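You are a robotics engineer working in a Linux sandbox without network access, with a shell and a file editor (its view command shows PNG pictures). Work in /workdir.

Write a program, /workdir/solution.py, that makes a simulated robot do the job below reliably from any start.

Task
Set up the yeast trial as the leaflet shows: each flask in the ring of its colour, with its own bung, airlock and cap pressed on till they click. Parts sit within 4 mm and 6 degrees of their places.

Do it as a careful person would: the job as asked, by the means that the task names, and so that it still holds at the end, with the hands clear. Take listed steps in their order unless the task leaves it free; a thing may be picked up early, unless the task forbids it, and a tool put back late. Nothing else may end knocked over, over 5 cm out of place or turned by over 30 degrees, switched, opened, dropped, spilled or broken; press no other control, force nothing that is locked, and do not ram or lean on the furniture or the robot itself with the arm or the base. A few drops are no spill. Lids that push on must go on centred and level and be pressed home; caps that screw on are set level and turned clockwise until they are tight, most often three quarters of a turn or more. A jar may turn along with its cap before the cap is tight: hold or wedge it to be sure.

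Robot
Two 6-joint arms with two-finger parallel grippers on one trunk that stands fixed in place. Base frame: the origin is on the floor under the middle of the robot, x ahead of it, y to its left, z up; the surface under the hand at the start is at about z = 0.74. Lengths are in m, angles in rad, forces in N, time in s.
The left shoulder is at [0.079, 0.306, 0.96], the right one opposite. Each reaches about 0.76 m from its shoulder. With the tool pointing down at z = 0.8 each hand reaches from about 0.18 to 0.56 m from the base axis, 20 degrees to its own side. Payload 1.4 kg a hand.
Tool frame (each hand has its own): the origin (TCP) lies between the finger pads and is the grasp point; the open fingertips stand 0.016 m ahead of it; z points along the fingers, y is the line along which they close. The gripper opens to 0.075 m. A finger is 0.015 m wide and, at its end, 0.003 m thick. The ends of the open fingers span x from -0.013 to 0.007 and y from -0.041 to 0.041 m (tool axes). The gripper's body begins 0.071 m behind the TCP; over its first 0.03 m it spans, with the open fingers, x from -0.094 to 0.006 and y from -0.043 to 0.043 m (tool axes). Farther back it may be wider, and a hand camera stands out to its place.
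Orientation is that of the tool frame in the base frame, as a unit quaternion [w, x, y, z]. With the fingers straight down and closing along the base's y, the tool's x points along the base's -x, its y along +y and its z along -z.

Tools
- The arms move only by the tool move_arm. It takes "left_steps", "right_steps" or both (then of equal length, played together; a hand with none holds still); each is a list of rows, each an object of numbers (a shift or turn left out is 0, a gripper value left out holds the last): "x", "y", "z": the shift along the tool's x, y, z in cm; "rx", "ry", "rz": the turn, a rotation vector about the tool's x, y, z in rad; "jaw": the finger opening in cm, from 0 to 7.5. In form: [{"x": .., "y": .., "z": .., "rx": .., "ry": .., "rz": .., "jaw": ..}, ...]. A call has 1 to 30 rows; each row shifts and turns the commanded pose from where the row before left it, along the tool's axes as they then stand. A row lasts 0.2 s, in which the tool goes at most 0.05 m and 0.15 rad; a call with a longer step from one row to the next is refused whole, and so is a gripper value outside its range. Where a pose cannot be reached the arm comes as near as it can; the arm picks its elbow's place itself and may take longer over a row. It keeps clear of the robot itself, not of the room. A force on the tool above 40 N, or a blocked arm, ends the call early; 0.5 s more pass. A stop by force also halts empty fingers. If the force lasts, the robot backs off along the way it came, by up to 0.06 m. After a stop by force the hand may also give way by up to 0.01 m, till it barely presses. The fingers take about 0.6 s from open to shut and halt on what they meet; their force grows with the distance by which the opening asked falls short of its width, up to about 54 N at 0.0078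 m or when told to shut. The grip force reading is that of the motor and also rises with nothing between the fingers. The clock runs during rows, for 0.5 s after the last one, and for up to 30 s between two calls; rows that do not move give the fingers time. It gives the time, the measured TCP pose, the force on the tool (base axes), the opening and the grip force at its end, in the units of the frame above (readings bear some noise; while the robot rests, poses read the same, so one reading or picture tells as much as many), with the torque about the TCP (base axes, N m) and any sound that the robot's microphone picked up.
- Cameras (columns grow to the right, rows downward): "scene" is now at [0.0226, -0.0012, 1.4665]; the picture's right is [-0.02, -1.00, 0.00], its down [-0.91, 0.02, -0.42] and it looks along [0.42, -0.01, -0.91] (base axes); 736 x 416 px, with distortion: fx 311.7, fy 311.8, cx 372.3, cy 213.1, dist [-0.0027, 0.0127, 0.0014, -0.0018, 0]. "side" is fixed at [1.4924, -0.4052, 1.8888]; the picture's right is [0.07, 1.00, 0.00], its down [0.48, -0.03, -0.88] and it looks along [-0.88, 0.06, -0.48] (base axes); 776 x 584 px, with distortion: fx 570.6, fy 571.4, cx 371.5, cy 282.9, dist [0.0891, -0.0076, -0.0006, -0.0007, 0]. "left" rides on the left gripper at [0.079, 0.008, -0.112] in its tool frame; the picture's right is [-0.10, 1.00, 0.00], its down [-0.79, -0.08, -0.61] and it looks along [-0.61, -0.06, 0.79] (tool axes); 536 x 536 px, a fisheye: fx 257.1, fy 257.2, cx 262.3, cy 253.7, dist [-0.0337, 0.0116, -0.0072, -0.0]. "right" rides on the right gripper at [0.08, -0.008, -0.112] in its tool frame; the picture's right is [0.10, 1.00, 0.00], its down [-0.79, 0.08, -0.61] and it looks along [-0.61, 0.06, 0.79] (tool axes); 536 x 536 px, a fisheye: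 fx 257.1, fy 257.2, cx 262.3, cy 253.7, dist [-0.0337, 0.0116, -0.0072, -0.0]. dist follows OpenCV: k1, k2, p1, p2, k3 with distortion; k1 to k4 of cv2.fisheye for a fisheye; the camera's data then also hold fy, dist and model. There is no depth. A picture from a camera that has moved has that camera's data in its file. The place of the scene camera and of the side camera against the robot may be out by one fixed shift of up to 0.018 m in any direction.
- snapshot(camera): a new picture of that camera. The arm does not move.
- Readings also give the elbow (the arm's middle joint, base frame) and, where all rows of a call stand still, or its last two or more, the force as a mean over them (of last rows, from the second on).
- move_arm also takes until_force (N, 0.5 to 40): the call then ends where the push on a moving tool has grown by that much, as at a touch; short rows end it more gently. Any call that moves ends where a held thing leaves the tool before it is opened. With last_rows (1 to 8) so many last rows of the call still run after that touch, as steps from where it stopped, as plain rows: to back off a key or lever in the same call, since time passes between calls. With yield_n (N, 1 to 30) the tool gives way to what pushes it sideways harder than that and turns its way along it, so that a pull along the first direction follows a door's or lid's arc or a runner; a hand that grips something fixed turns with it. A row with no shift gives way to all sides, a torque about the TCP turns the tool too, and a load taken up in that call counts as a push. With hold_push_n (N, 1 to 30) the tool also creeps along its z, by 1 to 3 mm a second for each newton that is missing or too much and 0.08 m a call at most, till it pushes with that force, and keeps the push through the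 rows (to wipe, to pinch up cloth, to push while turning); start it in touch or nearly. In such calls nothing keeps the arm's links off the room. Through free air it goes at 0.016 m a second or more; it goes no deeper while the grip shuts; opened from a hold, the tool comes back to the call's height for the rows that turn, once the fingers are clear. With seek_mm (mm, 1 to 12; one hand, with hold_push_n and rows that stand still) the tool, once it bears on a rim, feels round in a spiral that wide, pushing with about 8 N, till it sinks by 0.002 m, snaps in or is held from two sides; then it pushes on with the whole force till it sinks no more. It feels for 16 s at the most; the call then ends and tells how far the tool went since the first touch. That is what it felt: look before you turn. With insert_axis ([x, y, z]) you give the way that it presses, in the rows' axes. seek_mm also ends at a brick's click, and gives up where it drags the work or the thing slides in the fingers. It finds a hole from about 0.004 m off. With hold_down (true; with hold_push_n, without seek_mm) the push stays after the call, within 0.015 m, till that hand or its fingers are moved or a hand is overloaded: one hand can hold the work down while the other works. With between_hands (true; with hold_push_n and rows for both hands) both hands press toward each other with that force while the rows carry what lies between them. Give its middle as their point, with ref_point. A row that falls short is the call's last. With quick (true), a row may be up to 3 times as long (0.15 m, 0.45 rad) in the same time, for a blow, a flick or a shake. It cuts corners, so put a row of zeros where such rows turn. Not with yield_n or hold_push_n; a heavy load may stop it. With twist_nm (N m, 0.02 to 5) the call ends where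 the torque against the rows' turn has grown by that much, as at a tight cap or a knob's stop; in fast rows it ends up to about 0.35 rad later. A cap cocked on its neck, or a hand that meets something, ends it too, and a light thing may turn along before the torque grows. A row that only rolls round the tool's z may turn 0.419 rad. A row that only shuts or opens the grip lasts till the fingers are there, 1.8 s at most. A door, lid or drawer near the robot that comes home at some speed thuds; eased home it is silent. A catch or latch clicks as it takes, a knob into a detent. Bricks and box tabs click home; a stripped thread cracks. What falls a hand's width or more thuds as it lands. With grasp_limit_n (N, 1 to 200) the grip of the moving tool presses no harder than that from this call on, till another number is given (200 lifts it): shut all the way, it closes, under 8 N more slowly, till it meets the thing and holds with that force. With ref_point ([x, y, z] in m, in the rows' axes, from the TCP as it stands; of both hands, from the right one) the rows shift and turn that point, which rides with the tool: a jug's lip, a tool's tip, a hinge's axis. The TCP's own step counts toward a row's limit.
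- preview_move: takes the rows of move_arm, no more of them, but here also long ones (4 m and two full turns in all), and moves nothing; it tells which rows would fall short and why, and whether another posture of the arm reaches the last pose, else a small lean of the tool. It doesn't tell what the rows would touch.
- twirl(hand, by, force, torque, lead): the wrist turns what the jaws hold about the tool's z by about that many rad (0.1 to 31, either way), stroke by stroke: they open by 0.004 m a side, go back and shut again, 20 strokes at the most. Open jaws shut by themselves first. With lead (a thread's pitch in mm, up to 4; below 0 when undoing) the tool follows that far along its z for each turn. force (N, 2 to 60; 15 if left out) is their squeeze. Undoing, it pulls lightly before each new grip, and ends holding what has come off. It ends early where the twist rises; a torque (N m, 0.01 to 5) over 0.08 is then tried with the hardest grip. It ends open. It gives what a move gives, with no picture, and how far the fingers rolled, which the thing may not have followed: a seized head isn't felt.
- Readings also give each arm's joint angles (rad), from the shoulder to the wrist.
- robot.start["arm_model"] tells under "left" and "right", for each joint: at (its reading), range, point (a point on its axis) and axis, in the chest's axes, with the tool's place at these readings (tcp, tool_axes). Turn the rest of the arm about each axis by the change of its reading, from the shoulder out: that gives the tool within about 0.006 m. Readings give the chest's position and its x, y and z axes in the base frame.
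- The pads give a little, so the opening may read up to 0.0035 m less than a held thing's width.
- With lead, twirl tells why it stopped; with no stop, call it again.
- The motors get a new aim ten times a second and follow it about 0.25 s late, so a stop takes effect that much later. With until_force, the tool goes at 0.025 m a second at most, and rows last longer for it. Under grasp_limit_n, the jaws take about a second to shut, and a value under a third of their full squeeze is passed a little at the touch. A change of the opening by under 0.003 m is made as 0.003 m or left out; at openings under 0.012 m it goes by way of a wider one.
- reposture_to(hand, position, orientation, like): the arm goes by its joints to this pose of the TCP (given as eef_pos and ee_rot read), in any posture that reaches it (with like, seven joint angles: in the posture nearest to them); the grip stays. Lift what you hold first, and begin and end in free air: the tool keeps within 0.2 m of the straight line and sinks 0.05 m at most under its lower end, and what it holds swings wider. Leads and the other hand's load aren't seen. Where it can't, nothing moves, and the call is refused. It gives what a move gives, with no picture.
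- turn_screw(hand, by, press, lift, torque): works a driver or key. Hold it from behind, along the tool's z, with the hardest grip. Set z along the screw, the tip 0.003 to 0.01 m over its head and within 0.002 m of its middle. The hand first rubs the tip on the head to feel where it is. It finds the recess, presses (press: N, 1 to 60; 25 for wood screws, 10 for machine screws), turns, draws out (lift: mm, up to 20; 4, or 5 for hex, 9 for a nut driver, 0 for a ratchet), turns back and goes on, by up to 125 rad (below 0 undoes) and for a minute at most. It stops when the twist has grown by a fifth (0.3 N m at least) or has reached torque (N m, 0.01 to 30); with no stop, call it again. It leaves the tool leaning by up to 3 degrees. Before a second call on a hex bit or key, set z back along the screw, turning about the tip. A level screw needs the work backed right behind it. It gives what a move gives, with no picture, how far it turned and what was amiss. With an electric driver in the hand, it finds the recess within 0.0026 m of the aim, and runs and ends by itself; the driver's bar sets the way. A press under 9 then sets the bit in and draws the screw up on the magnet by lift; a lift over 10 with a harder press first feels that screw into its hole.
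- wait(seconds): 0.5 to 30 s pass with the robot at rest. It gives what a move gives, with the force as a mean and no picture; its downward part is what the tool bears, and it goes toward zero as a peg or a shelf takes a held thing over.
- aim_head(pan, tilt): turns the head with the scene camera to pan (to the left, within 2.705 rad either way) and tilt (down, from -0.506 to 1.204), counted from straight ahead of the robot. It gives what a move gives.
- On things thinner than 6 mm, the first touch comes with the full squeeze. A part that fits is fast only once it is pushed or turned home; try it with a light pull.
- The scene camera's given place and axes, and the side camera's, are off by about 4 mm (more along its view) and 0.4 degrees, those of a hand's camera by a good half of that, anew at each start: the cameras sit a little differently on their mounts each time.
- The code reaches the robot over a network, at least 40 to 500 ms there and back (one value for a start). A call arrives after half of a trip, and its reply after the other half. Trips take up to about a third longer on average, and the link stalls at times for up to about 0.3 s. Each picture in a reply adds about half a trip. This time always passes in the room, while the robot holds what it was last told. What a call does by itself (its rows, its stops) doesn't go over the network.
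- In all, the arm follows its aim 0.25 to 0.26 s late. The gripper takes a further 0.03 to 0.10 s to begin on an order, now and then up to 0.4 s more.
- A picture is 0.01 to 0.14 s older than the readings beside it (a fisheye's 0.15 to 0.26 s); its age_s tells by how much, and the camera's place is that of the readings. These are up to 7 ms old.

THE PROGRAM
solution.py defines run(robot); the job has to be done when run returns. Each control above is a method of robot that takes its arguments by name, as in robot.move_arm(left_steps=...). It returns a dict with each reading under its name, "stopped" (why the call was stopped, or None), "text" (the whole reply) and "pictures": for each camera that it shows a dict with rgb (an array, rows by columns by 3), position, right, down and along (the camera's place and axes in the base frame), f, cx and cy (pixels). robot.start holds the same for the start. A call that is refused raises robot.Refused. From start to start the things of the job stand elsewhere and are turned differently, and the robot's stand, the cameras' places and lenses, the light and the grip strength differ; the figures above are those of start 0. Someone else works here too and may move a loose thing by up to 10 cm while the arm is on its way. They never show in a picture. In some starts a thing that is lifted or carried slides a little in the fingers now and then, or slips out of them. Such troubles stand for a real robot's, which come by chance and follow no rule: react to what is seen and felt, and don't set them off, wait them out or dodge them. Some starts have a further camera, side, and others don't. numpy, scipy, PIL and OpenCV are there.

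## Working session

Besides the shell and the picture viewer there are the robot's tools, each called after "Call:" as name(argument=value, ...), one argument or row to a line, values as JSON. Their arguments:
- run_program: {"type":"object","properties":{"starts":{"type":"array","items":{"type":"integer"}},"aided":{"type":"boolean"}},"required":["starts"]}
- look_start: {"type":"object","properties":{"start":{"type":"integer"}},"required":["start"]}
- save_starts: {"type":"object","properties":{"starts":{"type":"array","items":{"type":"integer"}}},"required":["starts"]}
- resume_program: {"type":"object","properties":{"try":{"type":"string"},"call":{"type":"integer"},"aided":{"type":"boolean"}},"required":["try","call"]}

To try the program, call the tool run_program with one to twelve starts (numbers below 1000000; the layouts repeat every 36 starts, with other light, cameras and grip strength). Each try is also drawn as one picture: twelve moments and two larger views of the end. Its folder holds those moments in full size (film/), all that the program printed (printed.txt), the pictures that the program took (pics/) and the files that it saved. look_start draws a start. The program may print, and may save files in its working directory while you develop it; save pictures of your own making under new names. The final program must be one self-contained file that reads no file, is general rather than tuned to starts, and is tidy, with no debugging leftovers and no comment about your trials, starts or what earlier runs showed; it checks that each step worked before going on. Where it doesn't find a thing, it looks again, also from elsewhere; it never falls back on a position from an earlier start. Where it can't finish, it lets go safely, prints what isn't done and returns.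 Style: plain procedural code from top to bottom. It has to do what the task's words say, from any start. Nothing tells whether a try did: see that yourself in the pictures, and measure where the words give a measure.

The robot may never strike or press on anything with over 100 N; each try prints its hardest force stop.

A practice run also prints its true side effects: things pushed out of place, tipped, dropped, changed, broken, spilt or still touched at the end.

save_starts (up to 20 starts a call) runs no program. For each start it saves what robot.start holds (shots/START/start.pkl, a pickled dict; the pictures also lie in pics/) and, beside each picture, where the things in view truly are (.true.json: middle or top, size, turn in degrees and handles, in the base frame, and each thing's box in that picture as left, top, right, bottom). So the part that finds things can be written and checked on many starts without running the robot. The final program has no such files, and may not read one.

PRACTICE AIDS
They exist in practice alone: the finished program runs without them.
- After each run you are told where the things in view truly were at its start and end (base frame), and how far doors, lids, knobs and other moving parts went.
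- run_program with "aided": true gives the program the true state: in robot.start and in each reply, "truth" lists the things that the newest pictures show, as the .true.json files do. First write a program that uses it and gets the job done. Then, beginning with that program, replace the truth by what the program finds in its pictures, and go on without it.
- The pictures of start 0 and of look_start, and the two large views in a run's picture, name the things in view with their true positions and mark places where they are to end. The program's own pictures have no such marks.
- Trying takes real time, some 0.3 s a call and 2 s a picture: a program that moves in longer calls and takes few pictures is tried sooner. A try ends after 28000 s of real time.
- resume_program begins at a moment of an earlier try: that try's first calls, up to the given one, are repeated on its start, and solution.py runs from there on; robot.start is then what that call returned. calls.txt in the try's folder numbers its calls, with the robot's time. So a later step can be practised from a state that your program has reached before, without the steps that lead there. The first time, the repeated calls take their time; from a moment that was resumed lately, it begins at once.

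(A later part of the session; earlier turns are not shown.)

```bash
cd /workdir && cat src/g_plan.py; cat sm.py seg.py
```

```text
# ---------------------------------------------------------------- choosing grips

def base_of(w, thing):
    """The part that a part goes into or onto."""
    return w["things"][(("ring",) + ORDER)[ORDER.index(thing["kind"])], thing["colour"]]


def seat_of(w, thing):
    """Where a part's middle and axis are once it is home."""
    p, axis = pose_of(w, base_of(w, thing))
    return p + SEAT[thing["kind"]] * axis, axis


def sits_in_seat(w, thing):
    """Whether a flask stands in its ring, or another part has entered its seat."""
    if not base_of(w, thing)["known"]:
        return False
    (p, axis), seat = pose_of(w, thing), seat_of(w, thing)[0]
    height, aside = p[2] - seat[2], np.linalg.norm((p - seat)[:2])
    if thing["kind"] == "flask":
        return abs(height) < 0.003 and aside < 0.0045 and axis[2] > np.cos(4 * DEG)
    return -0.004 < height < DEPTH[thing["kind"]] - 0.003 and aside < 0.006 and axis[2] > np.cos(15 * DEG)


def grips_of(feet, pinch):
    """Ways to hold a part across its axis: its middle and axis in the tool frame, and a cost."""
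    angle, foot = [v.ravel() for v in np.meshgrid(np.arange(-135, 136, 5) * DEG, feet)]
    height = foot + (0.016 - pinch[2]) * np.abs(np.cos(angle)) + 0.009 * np.abs(np.sin(angle))
    axis = UP @ tool_axes(0, angle)
    return [pinch - height[:, None] * axis, axis, 0.4 * (foot > feet[0]) + 150 * (pinch[2] - PINCH[2])]


def makeshift_grips(kind):
    """More grips, good enough to move a part out of an awkward place."""
    middle, axis, cost = [np.concatenate(v) for v in zip(*[grips_of(MAKESHIFT_FEET[kind], pinch) for pinch in (PINCH, TIP_PINCH)])]
    return [middle, axis, cost + 0.5]


def holding_poses(middle, own_axis, p, axis, spins):
    """Tool poses, for each grip and each spin about the axis, at which a held part has this pose."""
    y = unit([0, 1, 0] - own_axis[:, 1:2] * own_axis)
    axes = frame_of(axis) @ spin(2, spins) @ np.stack([np.cross(y, own_axis), y, own_axis], 1)[:, None]
    return p - np.einsum("ksij,kj->ksi", axes, middle), axes


def fingertips(tool, axes, gap):
    return tool[..., None, :] + np.array([[-0.003, gap / 2, 0.016], [-0.003, -gap / 2, 0.016]]) @ np.swapaxes(axes, -1, -2)


def solids_around(w, thing, p):
    """The solids near a part at p in three groups: what it rests on, low edges, and all else."""
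    floors, edges, others = [], [], []
    for solid in solids_of(w, None, [thing]):
        top = solid[0][2] + (np.abs(solid[1]) @ solid[2])[2]
        under = np.linalg.norm((solid[0] - p)[:2]) < 0.005 and clearance((p - 0.004 * UP)[None, None], np.zeros(1), [solid])[0] < 0.04
        (floors if under or top < BOARD + MM else edges if top < RACK + MM else others).append(solid)
    return floors, edges, others


def rate_room(w, hand, thing, q, gap, p, axis):
    """The cost of how close the open hand comes to things; q holds a row of postures for each stage of the approach."""
    slack = 3 * MM if thing["hand"] else 0.0
    floors, edges, others = solids_around(w, thing, p)
    centres, radii = robot_balls(w, hand, q.reshape(-1, 6), gap)
    centres = centres.reshape(*q.shape[:2], len(radii), 3).swapaxes(0, 1).reshape(q.shape[1], len(q) * len(radii), 3)
    body = np.tile(np.arange(len(radii)) >= 2 * len(FINGER), len(q))
    radii = np.tile(radii + np.minimum(0.35 * (radii - radii.min()), 0.008), len(q))
    floor_room = clearance(centres, radii, floors)
    own = [drum(p, axis, *row) for row in BULK[thing["kind"]]]
    free = (floor_room > 0.3 * MM - slack) & (clearance(centres[:, body], radii[body], own) > -3.3 * slack)
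    room = np.array([np.minimum(clearance(centres[free], radii, edges), np.where(floor_room[free] < 0, floor_room[free], 1)),
                     clearance(centres[free], radii, others)])
    cost = np.full(len(free), np.inf)
    cost[free] = np.where(room > -3 * MM - slack, 2.5 * np.exp(-np.maximum(room, -0.01) / 0.003) + 0.3 * np.exp(-room / 0.015), np.inf).sum(0)
    return cost


def rate_grips(w, hand, thing, grips, p, axis, pressing=False):
    """For each grip of a part at this pose: the least cost, and the spin and opening that give it.

    The margins are smaller once the part is held, since a real grip is never quite the planned one.
    """
    lying = abs(axis[2]) < 0.7
    rolls = np.arange(-40, 41, 10) * DEG
    spins = np.r_[rolls, rolls + np.pi] if lying else np.arange(0, 360, 10) * DEG
    tool, axes = holding_poses(*grips[:2], p, axis, spins)
    shifts = [0 * tool, -0.02 * axes[..., 2], -BACK_OFF * axes[..., 2], 0 * tool + 0.02 * UP, 0 * tool + LIFT[thing["kind"]] * UP]
    joints, margin = solve_joints(w, hand, tool + np.array(shifts), axes)
    margin = margin.min(0)
    usable = (margin > 0) & (axes[..., 2, 2] < 0.3) if thing["hand"] else (margin > 0.04) & (axes[..., 2, 2] < 0.2)
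    gaps = WIDTH[thing["kind"]] + np.array(SIDE_ROOM)
    cost = np.full((len(gaps),) + usable.shape, np.inf)
    for n, gap in enumerate(gaps):
        cost[n][usable] = rate_room(w, hand, thing, joints[:, usable], gap, p, axis) + 0.35 * n
        for bump in w["bumps"]:
            cost[n] += 2 * np.exp(-((fingertips(tool, axes, gap) - bump) ** 2).sum(-1) / 0.005 ** 2).sum(-1)
    cost += 0.06 / np.maximum(margin, 0.04) + (6 * axes[..., 2, 1] ** 2 if lying else 0)
    if pressing:
        softness = FIRM_PUSH * give(w, hand, joints[0], p) / MOST_GIVE
        cost += 0.7 * softness ** 2 + (softness > 0.97) * (5 if thing["placed"] else 0.4)
    cost = cost.swapaxes(0, 1).reshape(len(tool), -1)
    best = cost.argmin(1)
    return cost.min(1), spins[best % len(spins)], gaps[best // len(spins)]


def rate_seating(w, hand, thing, grips):
    """As rate_grips() for a part's seat; the camera sees the part best from the side."""
    cost, spins, gaps = rate_grips(w, hand, thing, grips, *seat_of(w, thing), thing["kind"] != "flask")
    angle = np.arctan2(-grips[1][:, 0], -grips[1][:, 2])
    return cost + np.where(angle < 0, 1, 0.2) * (angle / (np.pi / 2)) ** 2, spins, gaps


def free_spots(w, thing):
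    """Poses on the boards and between them where a part can be put down, with much room around."""
    kind = thing["kind"]
    middles = np.array([p for p, _ in w["boards"]])
    low, high = middles.min(0) - [0.12, 0.1, 0], middles.max(0) + [0.12, 0.1, 0]
    solids = [s for s in solids_of(w, None, [thing]) if s[0][2] + s[2][2] > BOARD + 0.001]
    size = max(BULK[kind][:, 0].max(), 0.043 if kind == "airlock" else 0)
    spots = []
    for x, y in itertools.product(np.arange(max(low[0], 0.26), high[0], 0.025), np.arange(low[1], high[1], 0.025)):
        floor, level = floor_at(w, np.array([x, y, BOARD]))
        p = np.array([x, y, floor])
        room = clearance(p[None, None] + 0.012 * UP, np.array([size]), solids)[0]
        if level > size + 0.004 and room > 0.008:
            spots.append((room, p))
    chosen = []
    for room, p in sorted(spots, key=lambda spot: 0.03 * np.linalg.norm(spot[1][:2] - [0.4, 0]) - spot[0]):
        if all(np.linalg.norm(p - other) > 0.06 for other in chosen):
            chosen.append(p)
    poses = [(p - BULK[kind][0, 1] * UP, UP) for p in chosen if kind != "airlock"]
    if kind == "airlock" or kind == "bung" and pose_of(w, thing)[1][2] < 0.7:
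        poses += [(p + (WIDTH[kind] / 2 + 0.5 * MM) * UP, spin(2, a)[:, 0]) for p in chosen for a in np.arange(0, 360, 30) * DEG]
    return poses


def best_move(hand, thing, grips, taking, onward, goal):
    """The cheapest way for a hand to take a part, given the cost of going on with each grip."""
    cost = taking[0] + grips[2] + onward
    k = cost.argmin()
    return dict(cost=cost[k], hand=hand, thing=thing, grip=[g[k:k + 1] for g in grips], spin=taking[1][k], gap=taking[2][k], goal=goal)


def rate_some(w, hand, thing, grips, goal, others):
    """The costs of rate_grips(), worked out only for the grips whose other costs are finite."""
    keep, cost = np.isfinite(others), np.full(len(others), np.inf)
    cost[keep] = rate_grips(w, hand, thing, [g[keep] for g in grips], *goal)[0]
    return cost


def rough_choice(w, kind, grips, goal, others):
    """The least cost of holding a part at a goal, by reach and height alone, on top of other costs; and the hand."""
    choices = []
    for hand in HANDS:
        keep = np.isfinite(others[hand])
        spins = np.array([0, np.pi]) if abs(goal[1][2]) < 0.7 else np.arange(0, 360, 20) * DEG
        tool, axes = holding_poses(grips[0][keep], grips[1][keep], *goal, spins)
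        margin = solve_joints(w, hand, np.array([tool, tool + LIFT[kind] * UP]), axes)[1].min(0)
        lowest = np.min([tool[..., 2] + axes[..., 2, :] @ ball[:3] - ball[3] for ball in np.vstack([WRIST, PALM[:1]])], 0)
        cost = np.where((margin > 0.04) & (lowest > BOARD + 0.008), 0.06 / np.maximum(margin, 0.04), np.inf)
        choices.append(((cost + others[hand][keep, None]).min(initial=np.inf), hand))
    return min(choices)


def plan_detour(w, thing, grips, goals, seating, best):
    """A move to one of the goals, from which the part can be taken anew, if that is cheaper than the best so far."""
    last_grips = grips_of(GRIP_FEET[thing["kind"]], PINCH)
    taking = {hand: rate_grips(w, hand, thing, grips, *pose_of(w, thing)) for hand in HANDS}
    costs = {hand: taking[hand][0] + grips[2] for hand in HANDS}
    if DETOUR + 1 + np.min(list(costs.values())) + np.min(list(seating.values())) >= best["cost"]:
        return best
    routes = [(rough_choice(w, thing["kind"], grips, goal, costs), rough_choice(w, thing["kind"], last_grips, goal, seating), goal) for goal in goals]
    routes.sort(key=lambda route: route[0][0] + route[1][0] + w["rng"].uniform(0, 0.15))
    for n, ((there, first), (on, second), goal) in enumerate(routes[:60]):
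        if there + on + DETOUR < best["cost"] - 0.2 and (n < 12 or np.isinf(best["cost"])):
            onward = DETOUR + (rate_some(w, second, thing, last_grips, goal, seating[second]) + seating[second]).min()
            onward += rate_some(w, first, thing, grips, goal, costs[first])
            best = min(best, best_move(first, thing, grips, taking[first], onward, goal), key=lambda move: move["cost"])
    return best


def plan_move(w, thing):
    """The next move of a part: to its seat, or else to a spot from which that can be done."""
    grips = grips_of(GRIP_FEET[thing["kind"]], PINCH)
    grips[2] += w["rng"].uniform(0, 0.5 * thing["failures"], len(grips[2]))
    taking = {hand: rate_grips(w, hand, thing, grips, *pose_of(w, thing), thing["placed"]) for hand in HANDS}
    seating = {hand: rate_seating(w, hand, thing, grips)[0] * (not thing["placed"] or 0.1) for hand in HANDS}
    best = min((best_move(hand, thing, grips, taking[hand], seating[hand], None) for hand in HANDS), key=lambda move: move["cost"])
    for first_grips, extra in ((grips, 0), (makeshift_grips(thing["kind"]), 2)):
        if not thing["placed"] and best["cost"] > DETOUR + 1 + extra + np.min(list(seating.values())):
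            best = plan_detour(w, thing, first_grips, free_spots(w, thing), seating, best)
    return best


def plan_clearing(w, thing):
    """A move that takes a loose part away from beside one that cannot be gripped."""
    p, best = pose_of(w, thing)[0], dict(cost=np.inf)
    loose = [other for other in known_things(w) if other is not thing and not among(other, riders(w))]
    for other in sorted(loose, key=lambda other: np.linalg.norm(pose_of(w, other)[0] - p)):
        if np.isinf(best["cost"]) and np.linalg.norm(pose_of(w, other)[0] - p) < 0.15:
            goals = [goal for goal in free_spots(w, other) if np.linalg.norm(goal[0] - p) > 0.17]
            anyhow = dict.fromkeys(HANDS, grips_of(GRIP_FEET[other["kind"]], PINCH)[2])
            best = plan_detour(w, other, makeshift_grips(other["kind"]), goals, anyhow, best)
    return best


"summary of a batch: python sm.py 020 [-v]"
import sys,glob,re
for d in sorted(glob.glob(f'/workdir/runs/{sys.argv[1]}_start*'),key=lambda d:int(d.split('start')[1])):
    L=open(d+'/log.txt').read().split('\n'); out=[]; cur=''; n=0
    for l in L:
        if l.startswith('CK'): n=l[3:]
        elif l.startswith('=='):
            p=l.split(); out.append(f" {p[1][0]}{p[2][0]}{p[3][0].upper()}"+('~' if 'PARK' in l else '')+('!' if 'PRESSONLY' in l else ''))
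        elif l.startswith('PRINT'): out.append(f" <@{n} {l[6:].replace('Trying again: ','')}>")
        elif l.startswith('SEARCH'): out.append(' S'+l[7:].replace("'",''))
        elif 'missing' in l and '[]' not in l: out.append(' MISS'+l.split('missing')[1].replace("'",''))
        elif l.startswith('  #'):
            k=l.split()[0]
            for key,tag in (('left the tool','SLIP'),('thud','thud'),('blocked','BLOCK'),('short by','SHORT'),('force','FORCE')):
                if key in l: out.append(f' {tag}{k}')
        elif l.startswith('MOVED'): out.append(' '+' '.join(l.split('[')[0].split()[:1]+l.split('[')[0].split()[-2:]))
        elif l.startswith('Traceback'): out.append(' CRASH '+' | '.join(x.strip() for x in L[-6:]))
        elif 'EASED' in l: out.append('(e'+l.split()[1]+')')
        elif 'NO WATCH' in l: out.append('(nw)')
    s=''.join(out); s=re.sub(r'(<@\d+ [^>]*>)( \1)+',r'\1*',s)
    print(d.split('start')[1]+':',s[:int(sys.argv[2]) if len(sys.argv)>2 else 900])
"log lines around a call: python seg.py run n [before after] [c]"
import sys,re
run,n=sys.argv[1],int(sys.argv[2]); b,a=(int(sys.argv[3]),int(sys.argv[4])) if len(sys.argv)>4 else (12,8)
if sys.argv[-1]=='c':
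    for l in open(f'/workdir/runs/{run}/c.txt'):
        if n-b<=int(l.split()[0])<=n+a and ' wait ' not in l: print(l.strip().replace('move_arm ','').replace("_steps'",'')[:210])
else:
    cur=0
    for l in open(f'/workdir/runs/{run}/log.txt'):
        m=re.search(r'(?:#|CK )(\d+)',l); cur=int(m[1]) if m else cur
        if n-b<=cur<=n+a: print(l.rstrip()[:230])
```

```bash
cd /workdir && cat src/f_find.py; python seg.py 026_start48 221 36 3
```

```text
# ---------------------------------------------------------------- finding things

def plan_points(height, cell=CELL):
    """The work area as a grid of points; rows go along x and columns along y."""
    x, y = np.meshgrid(np.arange(AREA[0], AREA[1], cell), np.arange(AREA[2], AREA[3], cell), indexing="ij")
    return np.stack([x, y, np.full_like(x, height)], -1)


def flatten(view, images, points):
    """A view's images laid on a level grid, and how well it sees each point."""
    pixels = pixels_of(view, points)
    line = view["eye"] - points
    distance = np.linalg.norm(line, axis=-1)
    seen = (sample(view["robot"], pixels, cv2.INTER_NEAREST) > distance) & (distance < 0.6)
    return [sample(image, pixels) for image in images], (seen * line[..., 2] / distance ** 4).astype(np.float32)


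def stencil(inside, outside):
    """A filter that gives 1 where all of inside is coloured and none of outside."""
    return (inside / inside.sum() - outside / outside.sum()).astype(np.float32)


def peaks(response, count, least, apart):
    response, found = response.copy(), []
    while len(found) < count and response.max() > least:
        row, column = np.unravel_index(response.argmax(), response.shape)
        found.append((row, column))
        cv2.circle(response, (int(column), int(row)), int(apart), -9, -1)
    return found


def spot_rings(view):
    """Where one view shows the rings, by colour, if they are spaced as on the carrier."""
    points = plan_points(RING_LEVEL + 0.007)
    maps, weight = flatten(view, [view["tint"][colour] for colour in COLOURS], points)
    radius = np.hypot(*np.mgrid[-22:23, -22:23]) * CELL
    shape = stencil(np.abs(radius - 0.04) < 0.006, (radius < 0.024) | (np.abs(radius - 0.06) < 0.004))
    spots = {}
    for colour, tint in zip(COLOURS, maps):
        response = cv2.filter2D(tint * (weight > 0), -1, shape) * (cv2.blur((weight > 0) * 1.0, (25, 25)) > 0.8)
        for cell in peaks(response, 1, 0.25, 1):
            spots[colour] = points[cell]
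    pairs = [(a, b) for a, b in itertools.combinations(spots, 2)
             if abs(np.linalg.norm(spots[a] - spots[b]) / RING_PITCH / (COLOURS.index(b) - COLOURS.index(a)) - 1) < 0.2]
    return {colour: spots[colour] for pair in pairs for colour in pair}


def riders(w):
    """The rings and all that stands in them."""
    return [thing for thing in known_things(w) if thing["kind"] == "ring" or thing["placed"]]


def loosen_carrier(w, shift, twist):
    """Allows for the carrier having moved, and each flask within its ring."""
    middle = stored_pose(w, w["things"]["ring", "yellow"])[0]
    modes = np.zeros((len(w["x"]), 9))
    for thing in riders(w):
        rows, own = slice(thing["slot"], thing["slot"] + 3), 3 + 2 * COLOURS.index(thing["colour"])
        modes[rows, :3] = np.c_[np.eye(3)[:, :2] * shift, np.cross(UP, stored_pose(w, thing)[0] - middle) * twist]
        modes[rows, own:own + 2] = np.eye(3)[:, :2] * min(shift, 1.5 * MM) * thing["placed"]
    w["cov"] += modes @ modes.T


def set_rings(w, spots, shift, twist):
    order = np.array([COLOURS.index(colour) - 1 for colour in spots])
    step, middle = np.polyfit(order, np.array(list(spots.values())) * [1, 1, 0], 1)
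    for n, colour in enumerate(COLOURS):
        set_thing(w, w["things"]["ring", colour], middle + (n - 1) * RING_PITCH * unit(step) + RING_LEVEL * UP, UP, 0.1 * MM, 0)
    loosen_carrier(w, shift, twist)


def sight(w, view, thing, pixel, point):
    """Updates the filter from the pixel at which a point of a part shows."""
    set_camera(w, view)
    slopes = pixel_slopes(view, point[None])[0]
    rows = np.c_[np.cross(point, slopes), slopes] @ relative_twist(w, view, thing)
    constrain(w, rows, pixel - pixels_of(view, point), 3.0)


def find_rings(w, views):
    """Finds the carrier and ties both arms to it."""
    sightings = [(view, spot_rings(view)) for view in views]
    sightings = sorted([s for s in sightings if s[1]], key=lambda s: (-len(s[1]), np.linalg.norm(s[0]["eye"] - next(iter(s[1].values())))))
    if len({view["hand"] for view, _ in sightings}) < 2:
        return False
    set_rings(w, sightings[0][1], 0.05, 0.15)
    marks = [(view, w["things"]["ring", colour], pixels_of(view, point)) for view, spots in sightings for colour, point in spots.items()
             if np.linalg.norm(point - pose_of(w, w["things"]["ring", colour])[0]) < 0.11]
    for view, ring, pixel in marks:
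        sight(w, view, ring, pixel, pose_of(w, ring)[0] + 0.007 * UP)
    set_rings(w, {colour: pose_of(w, w["things"]["ring", colour])[0] for colour in COLOURS}, 0.008, 0.03)
    for view in [view for view, _ in sightings] + views:
        observe(w, view)
    return True


def top_view(w, views, height):
    """The views merged into one picture from above, as logarithms of the colours."""
    points = plan_points(height, FINE_CELL)
    total, weights = 0, 1e-3
    for view in views:
        level = np.log(view["picture"]["rgb"].astype(np.float32) + 8)
        (image, free), weight = flatten(view, [level, unexplained(w, view)], points)
        weight *= free + 0.001
        usual = np.median(image[weight > 0][::50], 0).mean() if weight.any() else 0
        total, weights = total + (image - usual) * weight[..., None], weights + weight[..., None]
    return points, total / weights


def best_matches(points, image, shape, size, count):
    """Places and frames at which a pattern (pieces, each an inside and an outside) fits an image best."""
    grid = np.moveaxis(np.mgrid[-size:size + 1, -size:size + 1] * FINE_CELL, 0, -1)
    best, angles = np.full(image.shape, -9, np.float32), np.zeros(image.shape)
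    for angle in np.arange(-18, 18.1, 1) * DEG:
        pieces = shape(*np.moveaxis(grid @ spin(2, angle)[:2, :2], -1, 0))
        response = np.mean([np.sqrt(np.maximum(cv2.filter2D(image, -1, stencil(*piece)), 0)) for piece in pieces], 0) ** 2
        best, angles = np.maximum(best, response), np.where(response > best, angle, angles)
    matches = []
    for row, column in peaks(best, count, 0.015, 0.26 / FINE_CELL):
        near = np.s_[max(row - 2, 0):row + 3, max(column - 2, 0):column + 3]
        weight = np.maximum(best[near] - 0.7 * best[row, column], 0).ravel()
        matches.append((np.average(points[near].reshape(-1, 3), 0, weight), spin(2, np.average(angles[near].ravel(), 0, weight))))
    return matches


def socket_shape(x, y):
    radii = [np.hypot(x, y + n * SOCKET_PITCH) for n in (-1, 0, 1)]
    return [(np.abs(r - 0.0105) < 0.003, (r < 0.004) + 0.2 * (np.abs(r - 0.019) < 0.002)) for r in radii]


def board_shape(x, y):
    sides = np.array([x, y, -x, -y]) - np.tile(BOARD_HALF, 2)[:, None, None] + 0.003
    beyond = sides.max(0)
    return [((np.abs(beyond) < 0.003) & (side == beyond), (np.abs(np.abs(beyond) - 0.012) < 0.003) & (side == beyond)) for side in sides]


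def leaflet_shape(x, y):
    beyond = np.maximum(-x, np.abs(y) - LEAFLET_HALF)
    return [((beyond < 0) & (x < 0.025), (np.abs(beyond - 0.014) < 0.012) & (x < 0.025))]


def find_rack(w, views):
    points, image = top_view(w, views, SOCKET_TOP)
    for p, frame in best_matches(points, image[..., 1], socket_shape, 52, 1):
        w["sockets"] = [p + n * SOCKET_PITCH * frame[:, 1] for n in (-1, 0, 1)]
        w["rack"] = [drum(top, UP, 0.0155, -0.03, 0) for top in w["sockets"]]
        w["rack"].append(box((-0.021, -0.116, -0.04), (0.021, 0.116, RACK - SOCKET_TOP), p, frame))


def find_furniture(w, views):
    """Finds the rack, the boards and the leaflet, and notes what the hands must keep off."""
    find_rack(w, views)
    points, image = top_view(w, views, BOARD)
    on_table = cv2.erode(cv2.medianBlur(np.uint8(image[..., 1] > -0.55), 31) * image.any(-1), np.ones((7, 7)))
    lines = np.clip(cv2.GaussianBlur(image[..., 1], (0, 0), 3) - image[..., 1], 0, 0.1) * on_table
    white = np.clip(0.3 - image[..., 0] + image[..., 2], 0, 0.3) * (image[..., 2] > 0) * (points[..., 0] > 0.4)
    leaflets = best_matches(points + [0.005, 0, TABLE - BOARD], white.astype(np.float32), leaflet_shape, 122, 1)
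    w["boards"] = best_matches(points + [0.002, 0, -BOARD], lines, board_shape, 110, 2)
    w["blocks"] = fixed_blocks() + w["rack"]
    w["blocks"] += [box((0, -0.22, -0.02), (0.12, 0.22, 0.31), p, frame @ spin(1, LEAFLET_LEAN)) for p, frame in leaflets]
    for p, frame in w["boards"]:
        w["blocks"].append(box(np.r_[-BOARD_HALF, TABLE - 0.02], np.r_[BOARD_HALF, BOARD], p, frame))
        for edge in np.vstack([np.diag(BOARD_HALF - 0.002), -np.diag(BOARD_HALF - 0.002)]):
            half = np.where(edge == 0, BOARD_HALF, 0.004)
            w["blocks"].append(box(np.r_[edge - half, TABLE - 0.02], np.r_[edge + half, BOARD_RIM], p, frame))
    return len(w["boards"]) == 2 and bool(leaflets)


def unknown_room():
    """What the hands keep off till the furniture is found."""
    return [box((-1, -1, 0), (1, 1, 0.9))]


def fixed_blocks():
    """The table, the robot's own stand, and what lies beyond the work area."""
    return [box((0.1, -1, 0.5), (1.2, 1, TABLE)), box(*STAND),
            box((0.1, -1, 0.5), (1.2, AREA[2] + 0.02, 0.89)), drum(np.array([-0.05, 0, 0.85]), UP, 0.06, 0, 0.7),
            *[drum(shoulder(hand), UP, 0.055, -0.11, 0.03) for hand in HANDS]]


def floor_at(w, p):
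    """Height of the board or the table under a point, and how far that surface stays level."""
    beyond = min([(np.abs((p - middle) @ frame)[:2] - BOARD_HALF).max() for middle, frame in w["boards"]], default=1)
    return (BOARD, -beyond - 0.005) if beyond < 0 else (TABLE, beyond)


def stand(w, thing, floor):
    """Tells the filter that a part stands level on a floor, if it looks so."""
    p, axis = stored_pose(w, thing)
    miss = floor - BULK[thing["kind"]][0, 1] - p[2]
    if abs(miss) < 0.005 and axis[2] > 0.985:
        constrain(w, state_rows(w, thing)[2:5], np.r_[miss, -axis[:2]], np.array([0.4 * MM, 0.4 * DEG, 0.4 * DEG]))


def stand_all(w, things):
    for thing in [thing for thing in things if thing["kind"] != "airlock"]:
        p = stored_pose(w, thing)[0]
        floor, level = floor_at(w, p)
        if level > (0.034 if thing["kind"] == "flask" else 0.02) and all(np.linalg.norm((p - s)[:2]) > 0.05 for s in w["sockets"]):
            stand(w, thing, floor)


def unexplained(w, view):
    """The pixels of a view that no known part covers."""
    free = np.ones(view["robot"].shape, np.float32)
    angles = np.linspace(0, 2 * np.pi, 17)
    for kind, _, p, frame in scene_of(w, view).values():
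        circles = [p + np.c_[r * np.cos(angles), r * np.sin(angles), np.full(17, z)] @ frame.T for r, z in SOLID[kind]]
        pixels = pixels_of(view, np.array(circles)).clip(-999, 999).astype(np.int32)
        if (p - view["eye"]) @ view["axes"][:, 2] < 0.03:
            continue
        if kind == "ring":
            cv2.polylines(free, list(pixels), True, 0, 5)
        else:
            cv2.fillConvexPoly(free, cv2.convexHull(pixels.reshape(-1, 2)), 0)
    return free


def colour_votes(w, views, height):
    """For each colour, the share of the views that show it at each point of a level grid."""
    points = plan_points(height)
    votes, total = 0, 1.0
    for view in views:
        maps, weight = flatten(view, [view["tint"][colour] for colour in COLOURS] + [unexplained(w, view)], points)
        weight = np.sqrt(np.maximum(weight, 0)) * maps[3]
        votes, total = votes + np.array(maps[:3]) * weight, total + weight
    return points, dict(zip(COLOURS, votes / total))


def guesses(w, views, kinds, height):
    """Rough poses (kind, colour, middle, axis) for the missing parts, from the colours at one height."""
    if all(w["things"][key]["known"] for key in itertools.product(kinds, COLOURS)):
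        return
    points, votes = colour_votes(w, views, height)
    x, y = np.mgrid[-20:21, -20:21] * CELL
    radius = np.hypot(x, y)
    headings = [np.array([np.cos(a), np.sin(a), 0]) for a in np.arange(24) * 15 * DEG]
    for colour in COLOURS:
        wanted = [kind for kind in kinds if not w["things"][kind, colour]["known"]]
        blobs = cv2.filter2D(votes[colour], -1, stencil(radius < 0.017, np.abs(radius - 0.03) < 0.003))
        for cell in peaks(blobs, 5, 0.06, 0.025 / CELL) if wanted else []:
            for kind, level, axis in STANCES["high" if height > 0.8 else "low"]:
                if kind in wanted:
                    yield from ((kind, colour, points[cell] * [1, 1, 0] + level * UP, a) for a in ([axis * UP] if axis else spin(2, np.arange(6) * 60 * DEG) @ BUNG_ON_SIDE))
        if "airlock" in wanted and height < 0.8:
            responses = []
            for axis in headings:
                along, across = x * axis[0] + y * axis[1], np.abs(x * axis[1] - y * axis[0])
                shape = across < np.interp(along, [-0.044, -0.043, -0.02, -0.005, 0.042, 0.043], [-1, 0.005, 0.005, 0.0155, 0.0155, -1])
                grown = [cv2.dilate(shape.astype(np.uint8), np.ones((n, n))) > 0 for n in (3, 7)]
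                responses.append(cv2.filter2D(votes[colour], -1, stencil(shape, grown[1] & ~grown[0])))
            for cell in peaks(np.max(responses, 0), 2, 0.15, 0.02 / CELL):
                axis = headings[np.argmax([response[cell] for response in responses])]
                for shift, sign in ((0, 1), (-0.012, 1), (0.015, -1), (0.03, -1)):
                    yield "airlock", colour, points[cell] + 0.004 * UP + shift * axis, sign * axis


def fit_guess(w, views, kind, colour, p, axis):
    """Fits a rough pose to the nearest views; gives the share of outline that agrees, and the pose."""
    views = [view for view in views if sample(view["robot"], pixels_of(view, p[None]), cv2.INTER_NEAREST)[0] > 0.9 * np.linalg.norm(p - view["eye"])]
    views = sorted(views, key=lambda view: np.linalg.norm(p - view["eye"]))[:7 if kind == "flask" else 5]
    scenes = [scene_of(w, view).values() for view in views]
    start = x = np.r_[p, axis]
    cov = spread(axis, np.array([8, 8, 5]) * MM, 0.03 if abs(axis[2]) > 0.9 else 0.3)
    for reach in (7, 5, 4, 3, 2, 2):
        p, axis = x[:3], unit(x[3:])
        seen = [find_edges(view, (kind, colour, p, frame_of(axis)), scene, reach) for view, scene in zip(views, scenes)]
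        count = 25 + sum(len(edges["offset"]) for edges in seen if edges)
        seen = [edges for edges in seen if edges and edges["found"].any()]
        if sum(edges["found"].sum() for edges in seen) < 0.35 * count:
            return 0, p, axis
        twist = pose_twist(p, axis)
        h, b = [sum(terms) for terms in zip(*[edge_terms(edges, np.zeros(6), 1.5 * reach) for edges in seen])]
        information = twist.T @ h @ twist
        x = start + posterior(cov, information) @ (twist.T @ b + information @ (x - start))
    return sum(agreement(edges) * len(edges["offset"]) for edges in seen) / count, x[:3], unit(x[3:])


def oddness(kind, p, axis):
    """What a loose part's score loses by floating, by lying under the table or by being upside down."""
    lowest = p[2] + np.min(SOLID[kind][:, 1] * axis[2] - SOLID[kind][:, 0] * np.hypot(*axis[:2]))
    return np.clip(12 * max(lowest - RACK, TABLE - 0.004 - lowest), 0, 0.15) + 0.05 * (axis[2] < -0.7)


def overlaps(w, kind, p, axis):
    parts = [thing for thing in known_things(w) if thing["kind"] != "ring" and not (thing["home"] and p[2] > stored_pose(w, thing)[0][2] + 0.03)]
    solids = [drum(*pose_of(w, thing), *row) for thing in parts for row in BULK[thing["kind"]]]
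    solids += w["rack"][:3] if axis[2] < 0.9 else []
    centres, radii = part_balls(kind, p[None], axis[None])
    return clearance(centres[:, radii > 0.01], 0.3 * radii[radii > 0.01], solids)[0] < 0


def check_stance(w, view, thing):
    """A bung's outline is much alike in all stances; takes another one if a close view fits that much better."""
    p, axis = pose_of(w, thing)
    others = [(p * [1, 1, 0] + (BOARD + 0.012) * UP, other) for other in (UP, -UP, *spin(2, np.arange(6) * 60 * DEG) @ BUNG_ON_SIDE)]
    fits = [fit_guess(w, [view], "bung", thing["colour"], *pose) for pose in [(p, axis)] + others]
    score, middle, other = max(fits, key=lambda fit: fit[0] - oddness("bung", *fit[1:]) + 0.15 * (fit[2] @ axis > 0.9))
    if score > 0.5 and other @ axis < 0.9:
        set_thing(w, thing, middle, other, 2 * MM, 4 * DEG)


def find_parts(w, views, least):
    """Looks in the views for all parts that are missing; gives those found."""
    found = []
    for view in views:
        set_camera(w, view)
    for kinds, heights in ((ORDER[:1], [0.098]), (ORDER[1:], [0.01, 0.08])):
        missing = [key for key in itertools.product(kinds, COLOURS) if not w["things"][key]["known"]]
        rough = [guess for height in heights for guess in guesses(w, views, kinds, BOARD + height)]
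        rough += [(*key, *stored_pose(w, w["things"][key])) for key in missing if stored_pose(w, w["things"][key])[1].any()]
        fits = [(*fit_guess(w, views, *guess), *guess[:2]) for guess in rough]
        fits = [(score - oddness(kind, p, axis), p, axis, kind, colour) for score, p, axis, kind, colour in fits]
        for key in [key for key in missing if key[0] != "flask" and base_of(w, w["things"][key])["known"]]:
            p, axis = seat_of(w, w["things"][key])
            fits.append((*fit_guess(w, views, *key, p + DEPTH[key[0]] / 3 * axis, axis), *key))
        for score, p, axis, kind, colour in sorted(fits, key=lambda fit: -fit[0]):
            thing = w["things"][kind, colour]
            if score > least and not thing["known"] and not overlaps(w, kind, p, axis):
                set_thing(w, thing, p, axis, 3 * MM, 0.03 if abs(axis[2]) > 0.95 else 0.08)
                thing["score"] = score
                found.append(thing)
    return found


  look#185 r rr108/0.94 fr57/1.00 [1.1mm 0.7d] [0.4mm 0.0d] ([0.336, 0.036, 0.814], 0)
  look#187 l rr118/0.96 fr56/0.93 [0.4mm 0.7d] [0.3mm 0.0d] ([0.336, 0.036, 0.814], 0)
  done True [ 1.2 -0.2  0.8  0.2  0.1] ([0.336, 0.036, 0.814], 0)
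CK 187
== blue bung left gam 30 cost 0.8 gap 51   t=307.5
  look#192 l bb83/0.99 [0.1mm 0.2d] ([0.297, 0.37, 0.765], 0)
  look#195 l bb92/0.98 [0.0mm 0.2d] ([0.297, 0.37, 0.765], 0)
  look#198 l bb106/0.98 [0.0mm 0.2d] ([0.297, 0.37, 0.765], 0)
  grasped 0.0302 10.6 [-1.4 -0.  -1.5]
  look#205 l bb69/0.94 [0.4mm 0.3d] ([0.295, 0.37, 0.804], 0)
  look#208 l fb44/0.09 bb69/0.84 [0.4mm 0.1d] [1.0mm 0.0d] ([0.522, 0.012, 0.916], 1)
PRINT Trying again: the blue flask is not where it was
  lower from [-223.8  363.5  -98.1   -0.1    0.9]
  lowered -3.5 [-225.8  364.4 -110.2    0.8    0.4]
  look#221 l bb82/0.96 [1.5mm 0.4d] ([0.297, 0.369, 0.765], 0)
SEARCH 222 ['blue flask']
  missing []
```

```bash
cd /workdir && cat off.py | head -80; ls runs/026_start48 | head -20; ls runs/026_start48/pics | sed -n 1,5p; cat src/d_pic.py
```

```text
import pickle,sys,glob,time; sys.path.insert(0,'/workdir')
from main import *
import main
np.set_printoptions(precision=3,suppress=True,linewidth=200)
KIND={'trial flask':'flask','bored bung':'bung','airlock':'airlock','dust cap':'cap'}
def truth_of(T):
    T=max([t for t in T if t],key=lambda T:sum(t['name'] in KIND or t['name']=='flask carrier' for t in T)); out={}; cnt={}
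    for t in T:
        if t['name'] in KIND:
            k=KIND[t['name']]; out[k,COLOURS[cnt.get(k,0)]]=t; cnt[k]=cnt.get(k,0)+1
        if t['name']=='flask carrier':
            y=np.radians(t['yaw'])
            for i,c in enumerate(COLOURS): out['ring',c]=dict(centre=np.array(t['centre'])+(i-1)*.0914*np.array([np.cos(y),np.sin(y),0]),tilt=0,yaw=t['yaw'])
    return out
def load(s):
    st,V,T=pickle.load(open(sorted(glob.glob(f'/workdir/runs/*_start{s}/survey.pkl'))[-1],'rb'))
    w=new_world(type('R',(),dict(start=st)))
    for v in V: v['tint']=tints(v['picture']['rgb']); set_camera(w,v); v['robot']=robot_depth(w,v)
    return w,V,T
def align(w,tr):
    "rigid xy map from my frame to truth, by the known things"
    K=[k for k in tr if w['things'][k]['known'] and k[0]!='ring'] or [k for k in tr if k[0]=='ring']
    A=np.array([pose_of(w,w['things'][k])[0][:2] for k in K]); B=np.array([tr[k]['centre'][:2] for k in K]); wt=np.ones(len(K))
    for _ in range(6):
        a,b=np.average(A,0,wt),np.average(B,0,wt); H=((A-a).T*wt)@(B-b); th=np.arctan2(H[0,1]-H[1,0],H[0,0]+H[1,1]); R=spin(2,th)
        e=np.linalg.norm((A-a)@R[:2,:2].T+b-B,axis=1); wt=1/(1+(e/.004)**2)
    return lambda p:(p-np.r_[a,0])@R.T+np.r_[b,0],np.degrees(th),(b-a)*1000
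def crop(w,v,item,half=40,k=3,reach=2,tint=False):
    kind,colour,p,frame=item; c=pixels_of(v,(p+frame[:,2]*(.04 if kind=='flask' else 0))[None])[0]
    M=np.array([[k,0,k*(half-c[0])],[0,k,k*(half-c[1])]]); src=v['picture']['rgb'][:,:,::-1]
    if tint: src=np.dstack([v['tint'][colour]*255]*3).astype(np.uint8)
    im=cv2.warpAffine(np.ascontiguousarray(src),M,(2*half*k,)*2,flags=cv2.INTER_CUBIC); e=find_edges(v,item,scene_of(w,v).values(),reach)
    if e:
        for u,o,g in zip(e['pixels'],e['offset'],e['found']): cv2.circle(im,tuple((M@np.r_[u,1]).round().astype(int).tolist()),1,(0,255,0) if g and abs(o)<1.2 else (255,0,255) if g else (0,0,0),-1)
        cv2.putText(im,f"{agreement(e):.2f}",(2,14),0,.5,(255,255,255),2)
    return im
def near(V,p,n=5):
    V=[v for v in V if sample(v['robot'],pixels_of(v,p[None]),cv2.INTER_NEAREST)[0]>.9*np.linalg.norm(p-v['eye'])]
    return sorted(V,key=lambda v:np.linalg.norm(p-v['eye']))[:n]
def loadcal(s):
    w,V,T=load(s); w=pickle.load(open(f'/tmp/w{s}.pkl','rb'))
    for v in V: set_camera(w,v)
    return w,V,T
def mosaic(V,P,pw=2):
    tot=0;W=0
    for v in V:
        (im,),wt=flatten(v,[v['picture']['rgb'].astype(np.float32)],P); tot=tot+im*wt[...,None]**pw; W=W+wt**pw
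    return tot/(W[...,None]+1e-6)
def lv(run,n):
    "a logged look: (world after it, view)"
    v,png,w=pickle.load(open(f'/workdir/runs/{run}/v{n:03d}.pkl','rb')); v['picture']['rgb']=cv2.imdecode(png,1); v['tint']=tints(v['picture']['rgb']); set_camera(w,v); v['robot']=robot_depth(w,v); return w,v
def zoom(w,v,key,half=55,k=5,dz=None):
    it=scene_of(w,v)[key]; kind,colour,p,frame=it; c=pixels_of(v,(p+frame[:,2]*(dz if dz is not None else .04 if kind=='flask' else 0))[None])[0]
    M=np.array([[k,0,k*(half-c[0])],[0,k,k*(half-c[1])]]); src=(255*(v['picture']['rgb'][:,:,::-1]/255.)**.7).astype(np.uint8)
    im=cv2.warpAffine(np.ascontiguousarray(src),M,(int(2*half*k),)*2,flags=cv2.INTER_CUBIC); e=find_edges(v,it,scene_of(w,v).values(),2)
    if e:
        for u,o,g in zip(e['pixels'],e['offset'],e['found']): cv2.circle(im,tuple((M@np.r_[u,1]).round().astype(int).tolist()),2,(0,255,0) if g and abs(o)<.5 else ((255,0,255) if o>0 else (255,255,0)) if g else (0,0,0),-1)
    return im
def grid(ims,c,name='/workdir/view/s.png'):
    ims=list(ims)
    while len(ims)%c: ims.append(np.zeros_like(ims[0]))
    cv2.imwrite(name,np.vstack([np.hstack(ims[i:i+c]) for i in range(0,len(ims),c)]))
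def ltour(run,n):
    "a logged tour: (world before its views were used, views)"
    L,w,st=pickle.load(open(f'/workdir/runs/{run}/tour{n:03d}.pkl','rb')); V=[]
    for v,png in L: v['picture']['rgb']=cv2.imdecode(png,1); v['tint']=tints(v['picture']['rgb']); set_camera(w,v); v['robot']=robot_depth(w,v); V.append(v)
    return w,V
c.txt
calls.txt
ck_134.pkl
ck_187.pkl
ck_233.pkl
ck_286.pkl
ck_341.pkl
ck_39.pkl
ck_392.pkl
ck_448.pkl
ck_504.pkl
ck_537.pkl
ck_596.pkl
ck_647.pkl
ck_703.pkl
ck_86.pkl
film
film.png
log.txt
pics
000_left.json
000_left.png
000_right.json
000_right.png
000_scene.json
# ---------------------------------------------------------------- pictures

def project(picture, points):
    """Pixels of points given in the fisheye camera's axes."""
    radius = np.hypot(points[..., 0], points[..., 1])
    angle = np.arctan2(radius, points[..., 2])
    scale = angle * np.polyval(np.r_[picture["dist"][3::-1], 1], angle ** 2) / np.maximum(radius, 1e-12)
    return points[..., :2] * scale[..., None] * [picture["f"], picture["fy"]] + [picture["cx"], picture["cy"]]


def pixels_of(view, points):
    return project(view["picture"], (points - view["eye"]) @ view["axes"])


def pixel_slopes(view, points):
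    """Change of the pixels with the points."""
    here = pixels_of(view, points)
    return np.stack([pixels_of(view, points + step) - here for step in np.eye(3) * 1e-5], -1) / 1e-5


def sample(image, pixels, mode=cv2.INTER_LINEAR):
    pixels = pixels.astype(np.float32)
    if pixels.ndim == 2:
        return sample(image, pixels[None], mode)[0]
    return cv2.remap(image, pixels[..., 0], pixels[..., 1], mode)


def tints(rgb):
    """For each colour, how much each pixel looks like it (0 to 1); blue in shade looks nearly black."""
    level = np.log(cv2.GaussianBlur(rgb.astype(np.float32), (0, 0), 0.6) + 8)
    a, b = level[..., 0] - level[..., 1], level[..., 1] - level[..., 2]
    dark = np.clip(4.8 - level[..., 0], 0, 1)
    lead = dict(red=a - np.maximum(b, 0), yellow=b - 1.3 * np.maximum(a, 0) - 0.05, blue=0.4 * dark - a - b)
    return {colour: np.tanh(np.maximum(value, 0) / 0.7) for colour, value in lead.items()}


def take_view(w, hand):
    picture = w["robot"].snapshot(camera=hand)["pictures"][hand]
    view = dict(hand=hand, picture=picture, tint=tints(picture["rgb"]), q=dict(w["q"]), gap=dict(w["gap"]))
    set_camera(w, view)
    view["robot"] = robot_depth(w, view)
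    return view


def set_camera(w, view):
    p, axes = true_chain(w, view["hand"], view["q"][view["hand"]])[:2]
    position, camera = w["mount"][view["hand"]]
    view["eye"], view["axes"] = p + axes @ position, axes @ camera


def scene_of(w, view):
    """Kind, colour, middle and frame of every known part when the view was taken."""
    scene = {("socket", n): ("socket", n, p, np.eye(3)) for n, p in enumerate(w["sockets"])}
    for thing in known_things(w):
        p, axis = pose_of(w, thing, view["q"])
        scene[thing["kind"], thing["colour"]] = (thing["kind"], thing["colour"], p, frame_of(axis))
    return scene


def hand_planes(gap):
    """The fingers and the body of a gripper as sets of half spaces n.p <= d in the tool frame."""
    fingers = [[(1, 0, 0, 7.5), (0, 0, 1, 17), (0, 0, -1, 72), (-1, 0, 0.95, 27), (0, -side, 0, 0.7 - gap / 2 / MM),
                (0, side, 0.27, gap / 2 / MM + 8.5)] for side in (1, -1)]
    body = [(1, 0, 0, 8), (-1, 0, 0, 96), (0, 1, 0, 56), (0, -1, 0, 56), (0, 0, 1, -61), (0, 0, -1, 115)]
    return np.array(fingers + [body]) * [1, 1, 1, MM]


def robot_depth(w, view):
    """Distance at which the robot itself blocks each pixel; zero outside the lens's circle."""
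    picture = view["picture"]
    height, width = picture["rgb"].shape[:2]
    x, y = np.meshgrid((np.arange(0.5, width, 2) - picture["cx"]) / picture["f"],
                       (np.arange(0.5, height, 2) - picture["cy"]) / picture["fy"])
    radius = angle = np.hypot(x, y) + 1e-9
    for _ in range(3):
        angle = radius / np.polyval(np.r_[picture["dist"][3::-1], 1], angle ** 2)
    rays = np.stack([x * np.sin(angle) / radius, y * np.sin(angle) / radius, np.cos(angle)], -1) @ view["axes"].T
    rays = rays.reshape(-1, 3).T.astype(np.float32)
    depth = np.where(radius.ravel() < 0.98, 9.0, 0.0).astype(np.float32)
    shapes = [(planes, *true_chain(w, hand, view["q"][hand])[:2]) for hand in HANDS for planes in hand_planes(view["gap"][hand])]
    shapes.append((np.c_[np.r_[-np.eye(3), np.eye(3)], np.r_[-STAND[0], STAND[1]] + 0.004], np.zeros(3), np.eye(3)))
    for planes, p, axes in shapes:
        normals = (planes[:, :3] @ axes.T).astype(np.float32)
        slope = normals @ rays + np.float32(1e-9)
        crossing = (planes[:, 3] - normals @ (view["eye"] - p)).astype(np.float32)[:, None] / slope
        enter, leave = np.where(slope < 0, crossing, 0).max(0), np.where(slope > 0, crossing, 9).min(0)
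        depth = np.where(enter < leave, np.minimum(depth, enter), depth)
    far = OTHER[view["hand"]]
    centres, radii = robot_balls(w, far, view["q"][far][None], view["gap"][far])
    for centre, size in zip(centres[0, HAND_BALLS:] - view["eye"], radii[HAND_BALLS:]):
        along = centre.astype(np.float32) @ rays
        depth = np.where((along > 0) & (centre @ centre - along ** 2 < size ** 2), np.minimum(depth, along - size), depth)
    depth = cv2.resize(depth.reshape(x.shape).astype(np.float32), (width, height), interpolation=cv2.INTER_NEAREST)
    return cv2.erode(depth, np.ones((5, 5)))


def outline(profile, eye, spacing):
    """Points on the border of a turned part's visible surface, with tangents and outward directions."""
    away, facing = np.hypot(eye[0], eye[1]), np.arctan2(eye[1], eye[0])
    lengths = np.linalg.norm(np.diff(profile, axis=0), axis=1)
    slopes = np.diff(profile, axis=0) / lengths[:, None]
    normals = slopes[:, ::-1] * [1, -1]
    rows = [np.zeros((0, 8))]
    for i, (r, z) in enumerate(profile):
        count = int(np.clip(2 * np.pi * r / spacing, 8, 90)) if r else 0
        angles = (np.arange(count) + 0.5) * 2 * np.pi / max(count, 1)
        below, above = [normals[j, 0] * (away * np.cos(angles) - r) + normals[j, 1] * (eye[2] - z) > 0
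                        if 0 <= j < len(normals) else np.zeros(count, bool) for j in (i - 1, i)]
        for j, chosen, sign in ((i - 1, below & ~above, 1), (i, above & ~below, -1)):
            if chosen.any():
                rows.append(np.c_[angles[chosen], np.tile([r, z, 0, 1, 0, *(sign * slopes[j])], (chosen.sum(), 1))])
    for start, end, length, slope, normal in zip(profile, profile[1:], lengths, slopes, normals):
        count = int(min(length / spacing, 24))
        lead = normal[0] * start[0] - normal[1] * (eye[2] - start[1])
        if count and normal[0] > 0.1 and abs(lead) < normal[0] * away:
            points = start + np.outer((np.arange(count) + 0.5) / count, end - start)
            for angle in np.array([1, -1]) * np.arccos(lead / (normal[0] * away)):
                rows.append(np.c_[np.full(count, angle), points, np.tile([slope[0], 0, slope[1], *normal], (count, 1))])
    angle, r, z, radial, around, axial, out_r, out_z = np.vstack(rows).T
    c, s = np.cos(angle + facing), np.sin(angle + facing)
    return (np.c_[r * c, r * s, z], np.c_[radial * c - around * s, radial * s + around * c, axial],
            np.c_[out_r * c, out_r * s, out_z])


def ray_hits(item, eye, rays):
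    """Distance along each ray at which it is inside a part; infinite where it misses."""
    kind, _, p, frame = item
    profile, eye, rays = SOLID[kind], (eye - p) @ frame, rays @ frame
    rising = np.diff(profile[:, 1]) > 0
    low, high = profile[:-1][rising], profile[1:][rising]
    taper = (high[:, 0] - low[:, 0]) / (high[:, 1] - low[:, 1])
    climb = rays[:, 2:] + 1e-12
    t0, t1 = (low[:, 1] - eye[2]) / climb, (high[:, 1] - eye[2]) / climb
    near, far = np.maximum(np.minimum(t0, t1), 0), np.maximum(t0, t1)
    start = low[:, 0] + taper * (eye[2] - low[:, 1])
    level = (rays[:, :2] ** 2).sum(1, keepdims=True)
    drift = rays[:, :2] @ eye[:2, None]
    best = np.clip((start * taper * climb - drift) / np.maximum(level - (taper * climb) ** 2, 1e-9), near, far)
    t = np.stack([near, best, far])
    square = (level * t + 2 * drift) * t + eye[:2] @ eye[:2]
    inside = (square < (start + taper * climb * t) ** 2).any(0) & (square.max(0) > profile[-1, 0] ** 2) & (far > near)
    return np.where(inside, best, np.inf).min(1)


def find_edges(view, item, scene, reach):
    """For the visible points of a part's outline, the offsets (pixels) of the nearest edges of its colour."""
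    kind, colour, p, frame = item
    eye, focal = view["eye"], view["picture"]["f"]
    points, tangents, outward = [v @ frame.T for v in outline(PROFILE[kind], (eye - p) @ frame, 2.5 * np.linalg.norm(eye - p) / focal)]
    points = points + p
    distance = np.linalg.norm(points - eye, axis=1)
    rays = unit(points - eye)
    normals = unit(np.cross(rays, tangents))
    normals *= np.sign((normals * outward).sum(1))[:, None]
    beside = rays + normals * 1.5 / focal
    pixels = pixels_of(view, points)
    if not len(points):
        return None
    visible = sample(view["robot"], pixels, cv2.INTER_NEAREST) > distance + 0.004
    if kind == "flask":
        facing = -(rays * unit(points - p - np.outer((points - p) @ frame[:, 2], frame[:, 2]))).sum(1)
        visible &= np.where(np.abs(tangents @ frame[:, 2]) > 0.5, np.abs(rays @ frame[:, 2]) < 0.75, facing > 0.3)
    else:
        visible &= np.isinf(ray_hits(item, eye, beside))
    for other in scene:
        if other[:2] != item[:2] and np.linalg.norm(np.cross(rays, other[2] - eye), axis=1).min() < 0.072:
            hit = ray_hits(other, eye, beside)
            visible &= np.isinf(hit) if other[1] == colour and other[0] != "flask" else hit > distance + 0.02 * (other[1] == colour and kind == "bung")
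    if visible.sum() < 6:
        return None
    points, pixels, normals, rays = points[visible], pixels[visible], normals[visible], rays[visible]
    slopes = pixel_slopes(view, points)
    across = unit(np.einsum("nij,nj->ni", slopes, np.cross(normals, rays))[:, ::-1] * [1, -1])
    gradient = np.einsum("ni,nij->nj", across, slopes)
    sign = np.sign((gradient * normals).sum(1))[:, None]
    offset, found = search_edges(view, colour, pixels, across * sign, reach)
    return dict(rows=np.c_[np.cross(points, gradient), gradient] * sign, offset=offset, found=found, pixels=pixels)


def search_edges(view, colour, pixels, across, reach):
    """Looks along each normal for where the colour ends, then for the steepest change there."""
    steps = np.arange(-2 * reach - 8, 2 * reach + 9) / 2
    line = pixels[:, None] + steps[:, None] * across[:, None]
    total = np.cumsum(sample(view["tint"][colour], line), 1)
    inner = np.arange(8, len(steps) - 8)
    drop = (total[:, inner - 1] - total[:, inner - 6] - total[:, inner + 5] + total[:, inner]) / 5
    rows = np.arange(len(pixels))[:, None]
    best = np.argmax(drop * np.exp(-0.5 * (steps[inner] / reach) ** 2), 1)[:, None]
    window = sample(view["picture"]["rgb"], line, cv2.INTER_CUBIC)[rows, inner[best] + np.arange(-7, 8)].astype(float)
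    contrast = window[:, 10:13].mean(1) - window[:, 2:5].mean(1)
    change = np.einsum("nkc,nc->nk", window[:, 2:] - window[:, :-2], unit(contrast))
    peak = np.argmax(change[:, 3:-3], 1)[:, None] + 3
    weight = np.maximum(change[rows, peak + np.arange(-3, 4)] - 0.4 * change[rows, peak], 0)
    fine = peak[:, 0] - 6 + weight @ np.arange(-3, 4) / (weight.sum(1) + 1e-6)
    return steps[inner[best[:, 0]]] + fine / 2, (drop[rows, best][:, 0] > 0.1) & (np.linalg.norm(contrast, axis=1) > 12)


def calibrate_mount(w, hand, views):
    """Corrects the camera's place on the hand by where it sees the open fingertips."""
    lines = [((6, 3.2, 10), (6, 8.7, -10), (0, 1, 0)), ((-12, 1.1, 13), (-25, 1.1, 0), (0, -1, 0)),
             ((3, 0.3, 16), (-8, 0.3, 16), (0, -1, 0)), ((6, 1.0, 14.8), (6, 1.6, 14.8), (0, 0, 1))]
    position, camera = w["mount"][hand]
    local = dict(picture=views[0]["picture"], eye=position, axes=camera)
    steps = np.arange(-11, 11.1, 0.5)
    rows, offsets = [], []
    for side, (start, end, outward) in itertools.product((1, -1), lines):
        points = (np.linspace(start, end, 8) * MM + [0, views[0]["gap"][hand] / 2, 0]) * [1, side, 1]
        pixels, slope = pixels_of(local, points), pixel_slopes(local, points[4:5])[0]
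        across = unit((pixels[-1] - pixels[0])[::-1] * [1, -1])
        across *= np.sign(across @ slope @ (np.array(outward) * [1, side, 1]))
        readings = []
        for view in views:
            level = sample(view["picture"]["rgb"][..., 0].astype(np.float32), pixels[:, None] + steps[:, None] * across)
            rise = np.gradient(level.mean(0))
            weight = np.maximum(rise - rise.max() / 2, 0) * (np.abs(steps - steps[np.argmax(rise)]) < 2.5)
            if rise.max() > 6:
                readings.append(weight @ steps / weight.sum())
        if readings:
            rows.append(across @ slope)
            offsets.append(np.median(readings))
    if len(rows) >= 6:
        rows = np.array(rows)
        shift = np.linalg.solve(rows.T @ rows + np.eye(3) * (0.6 / (2.5 * MM)) ** 2, rows.T @ offsets)
        w["mount"][hand] = position - shift, camera
```

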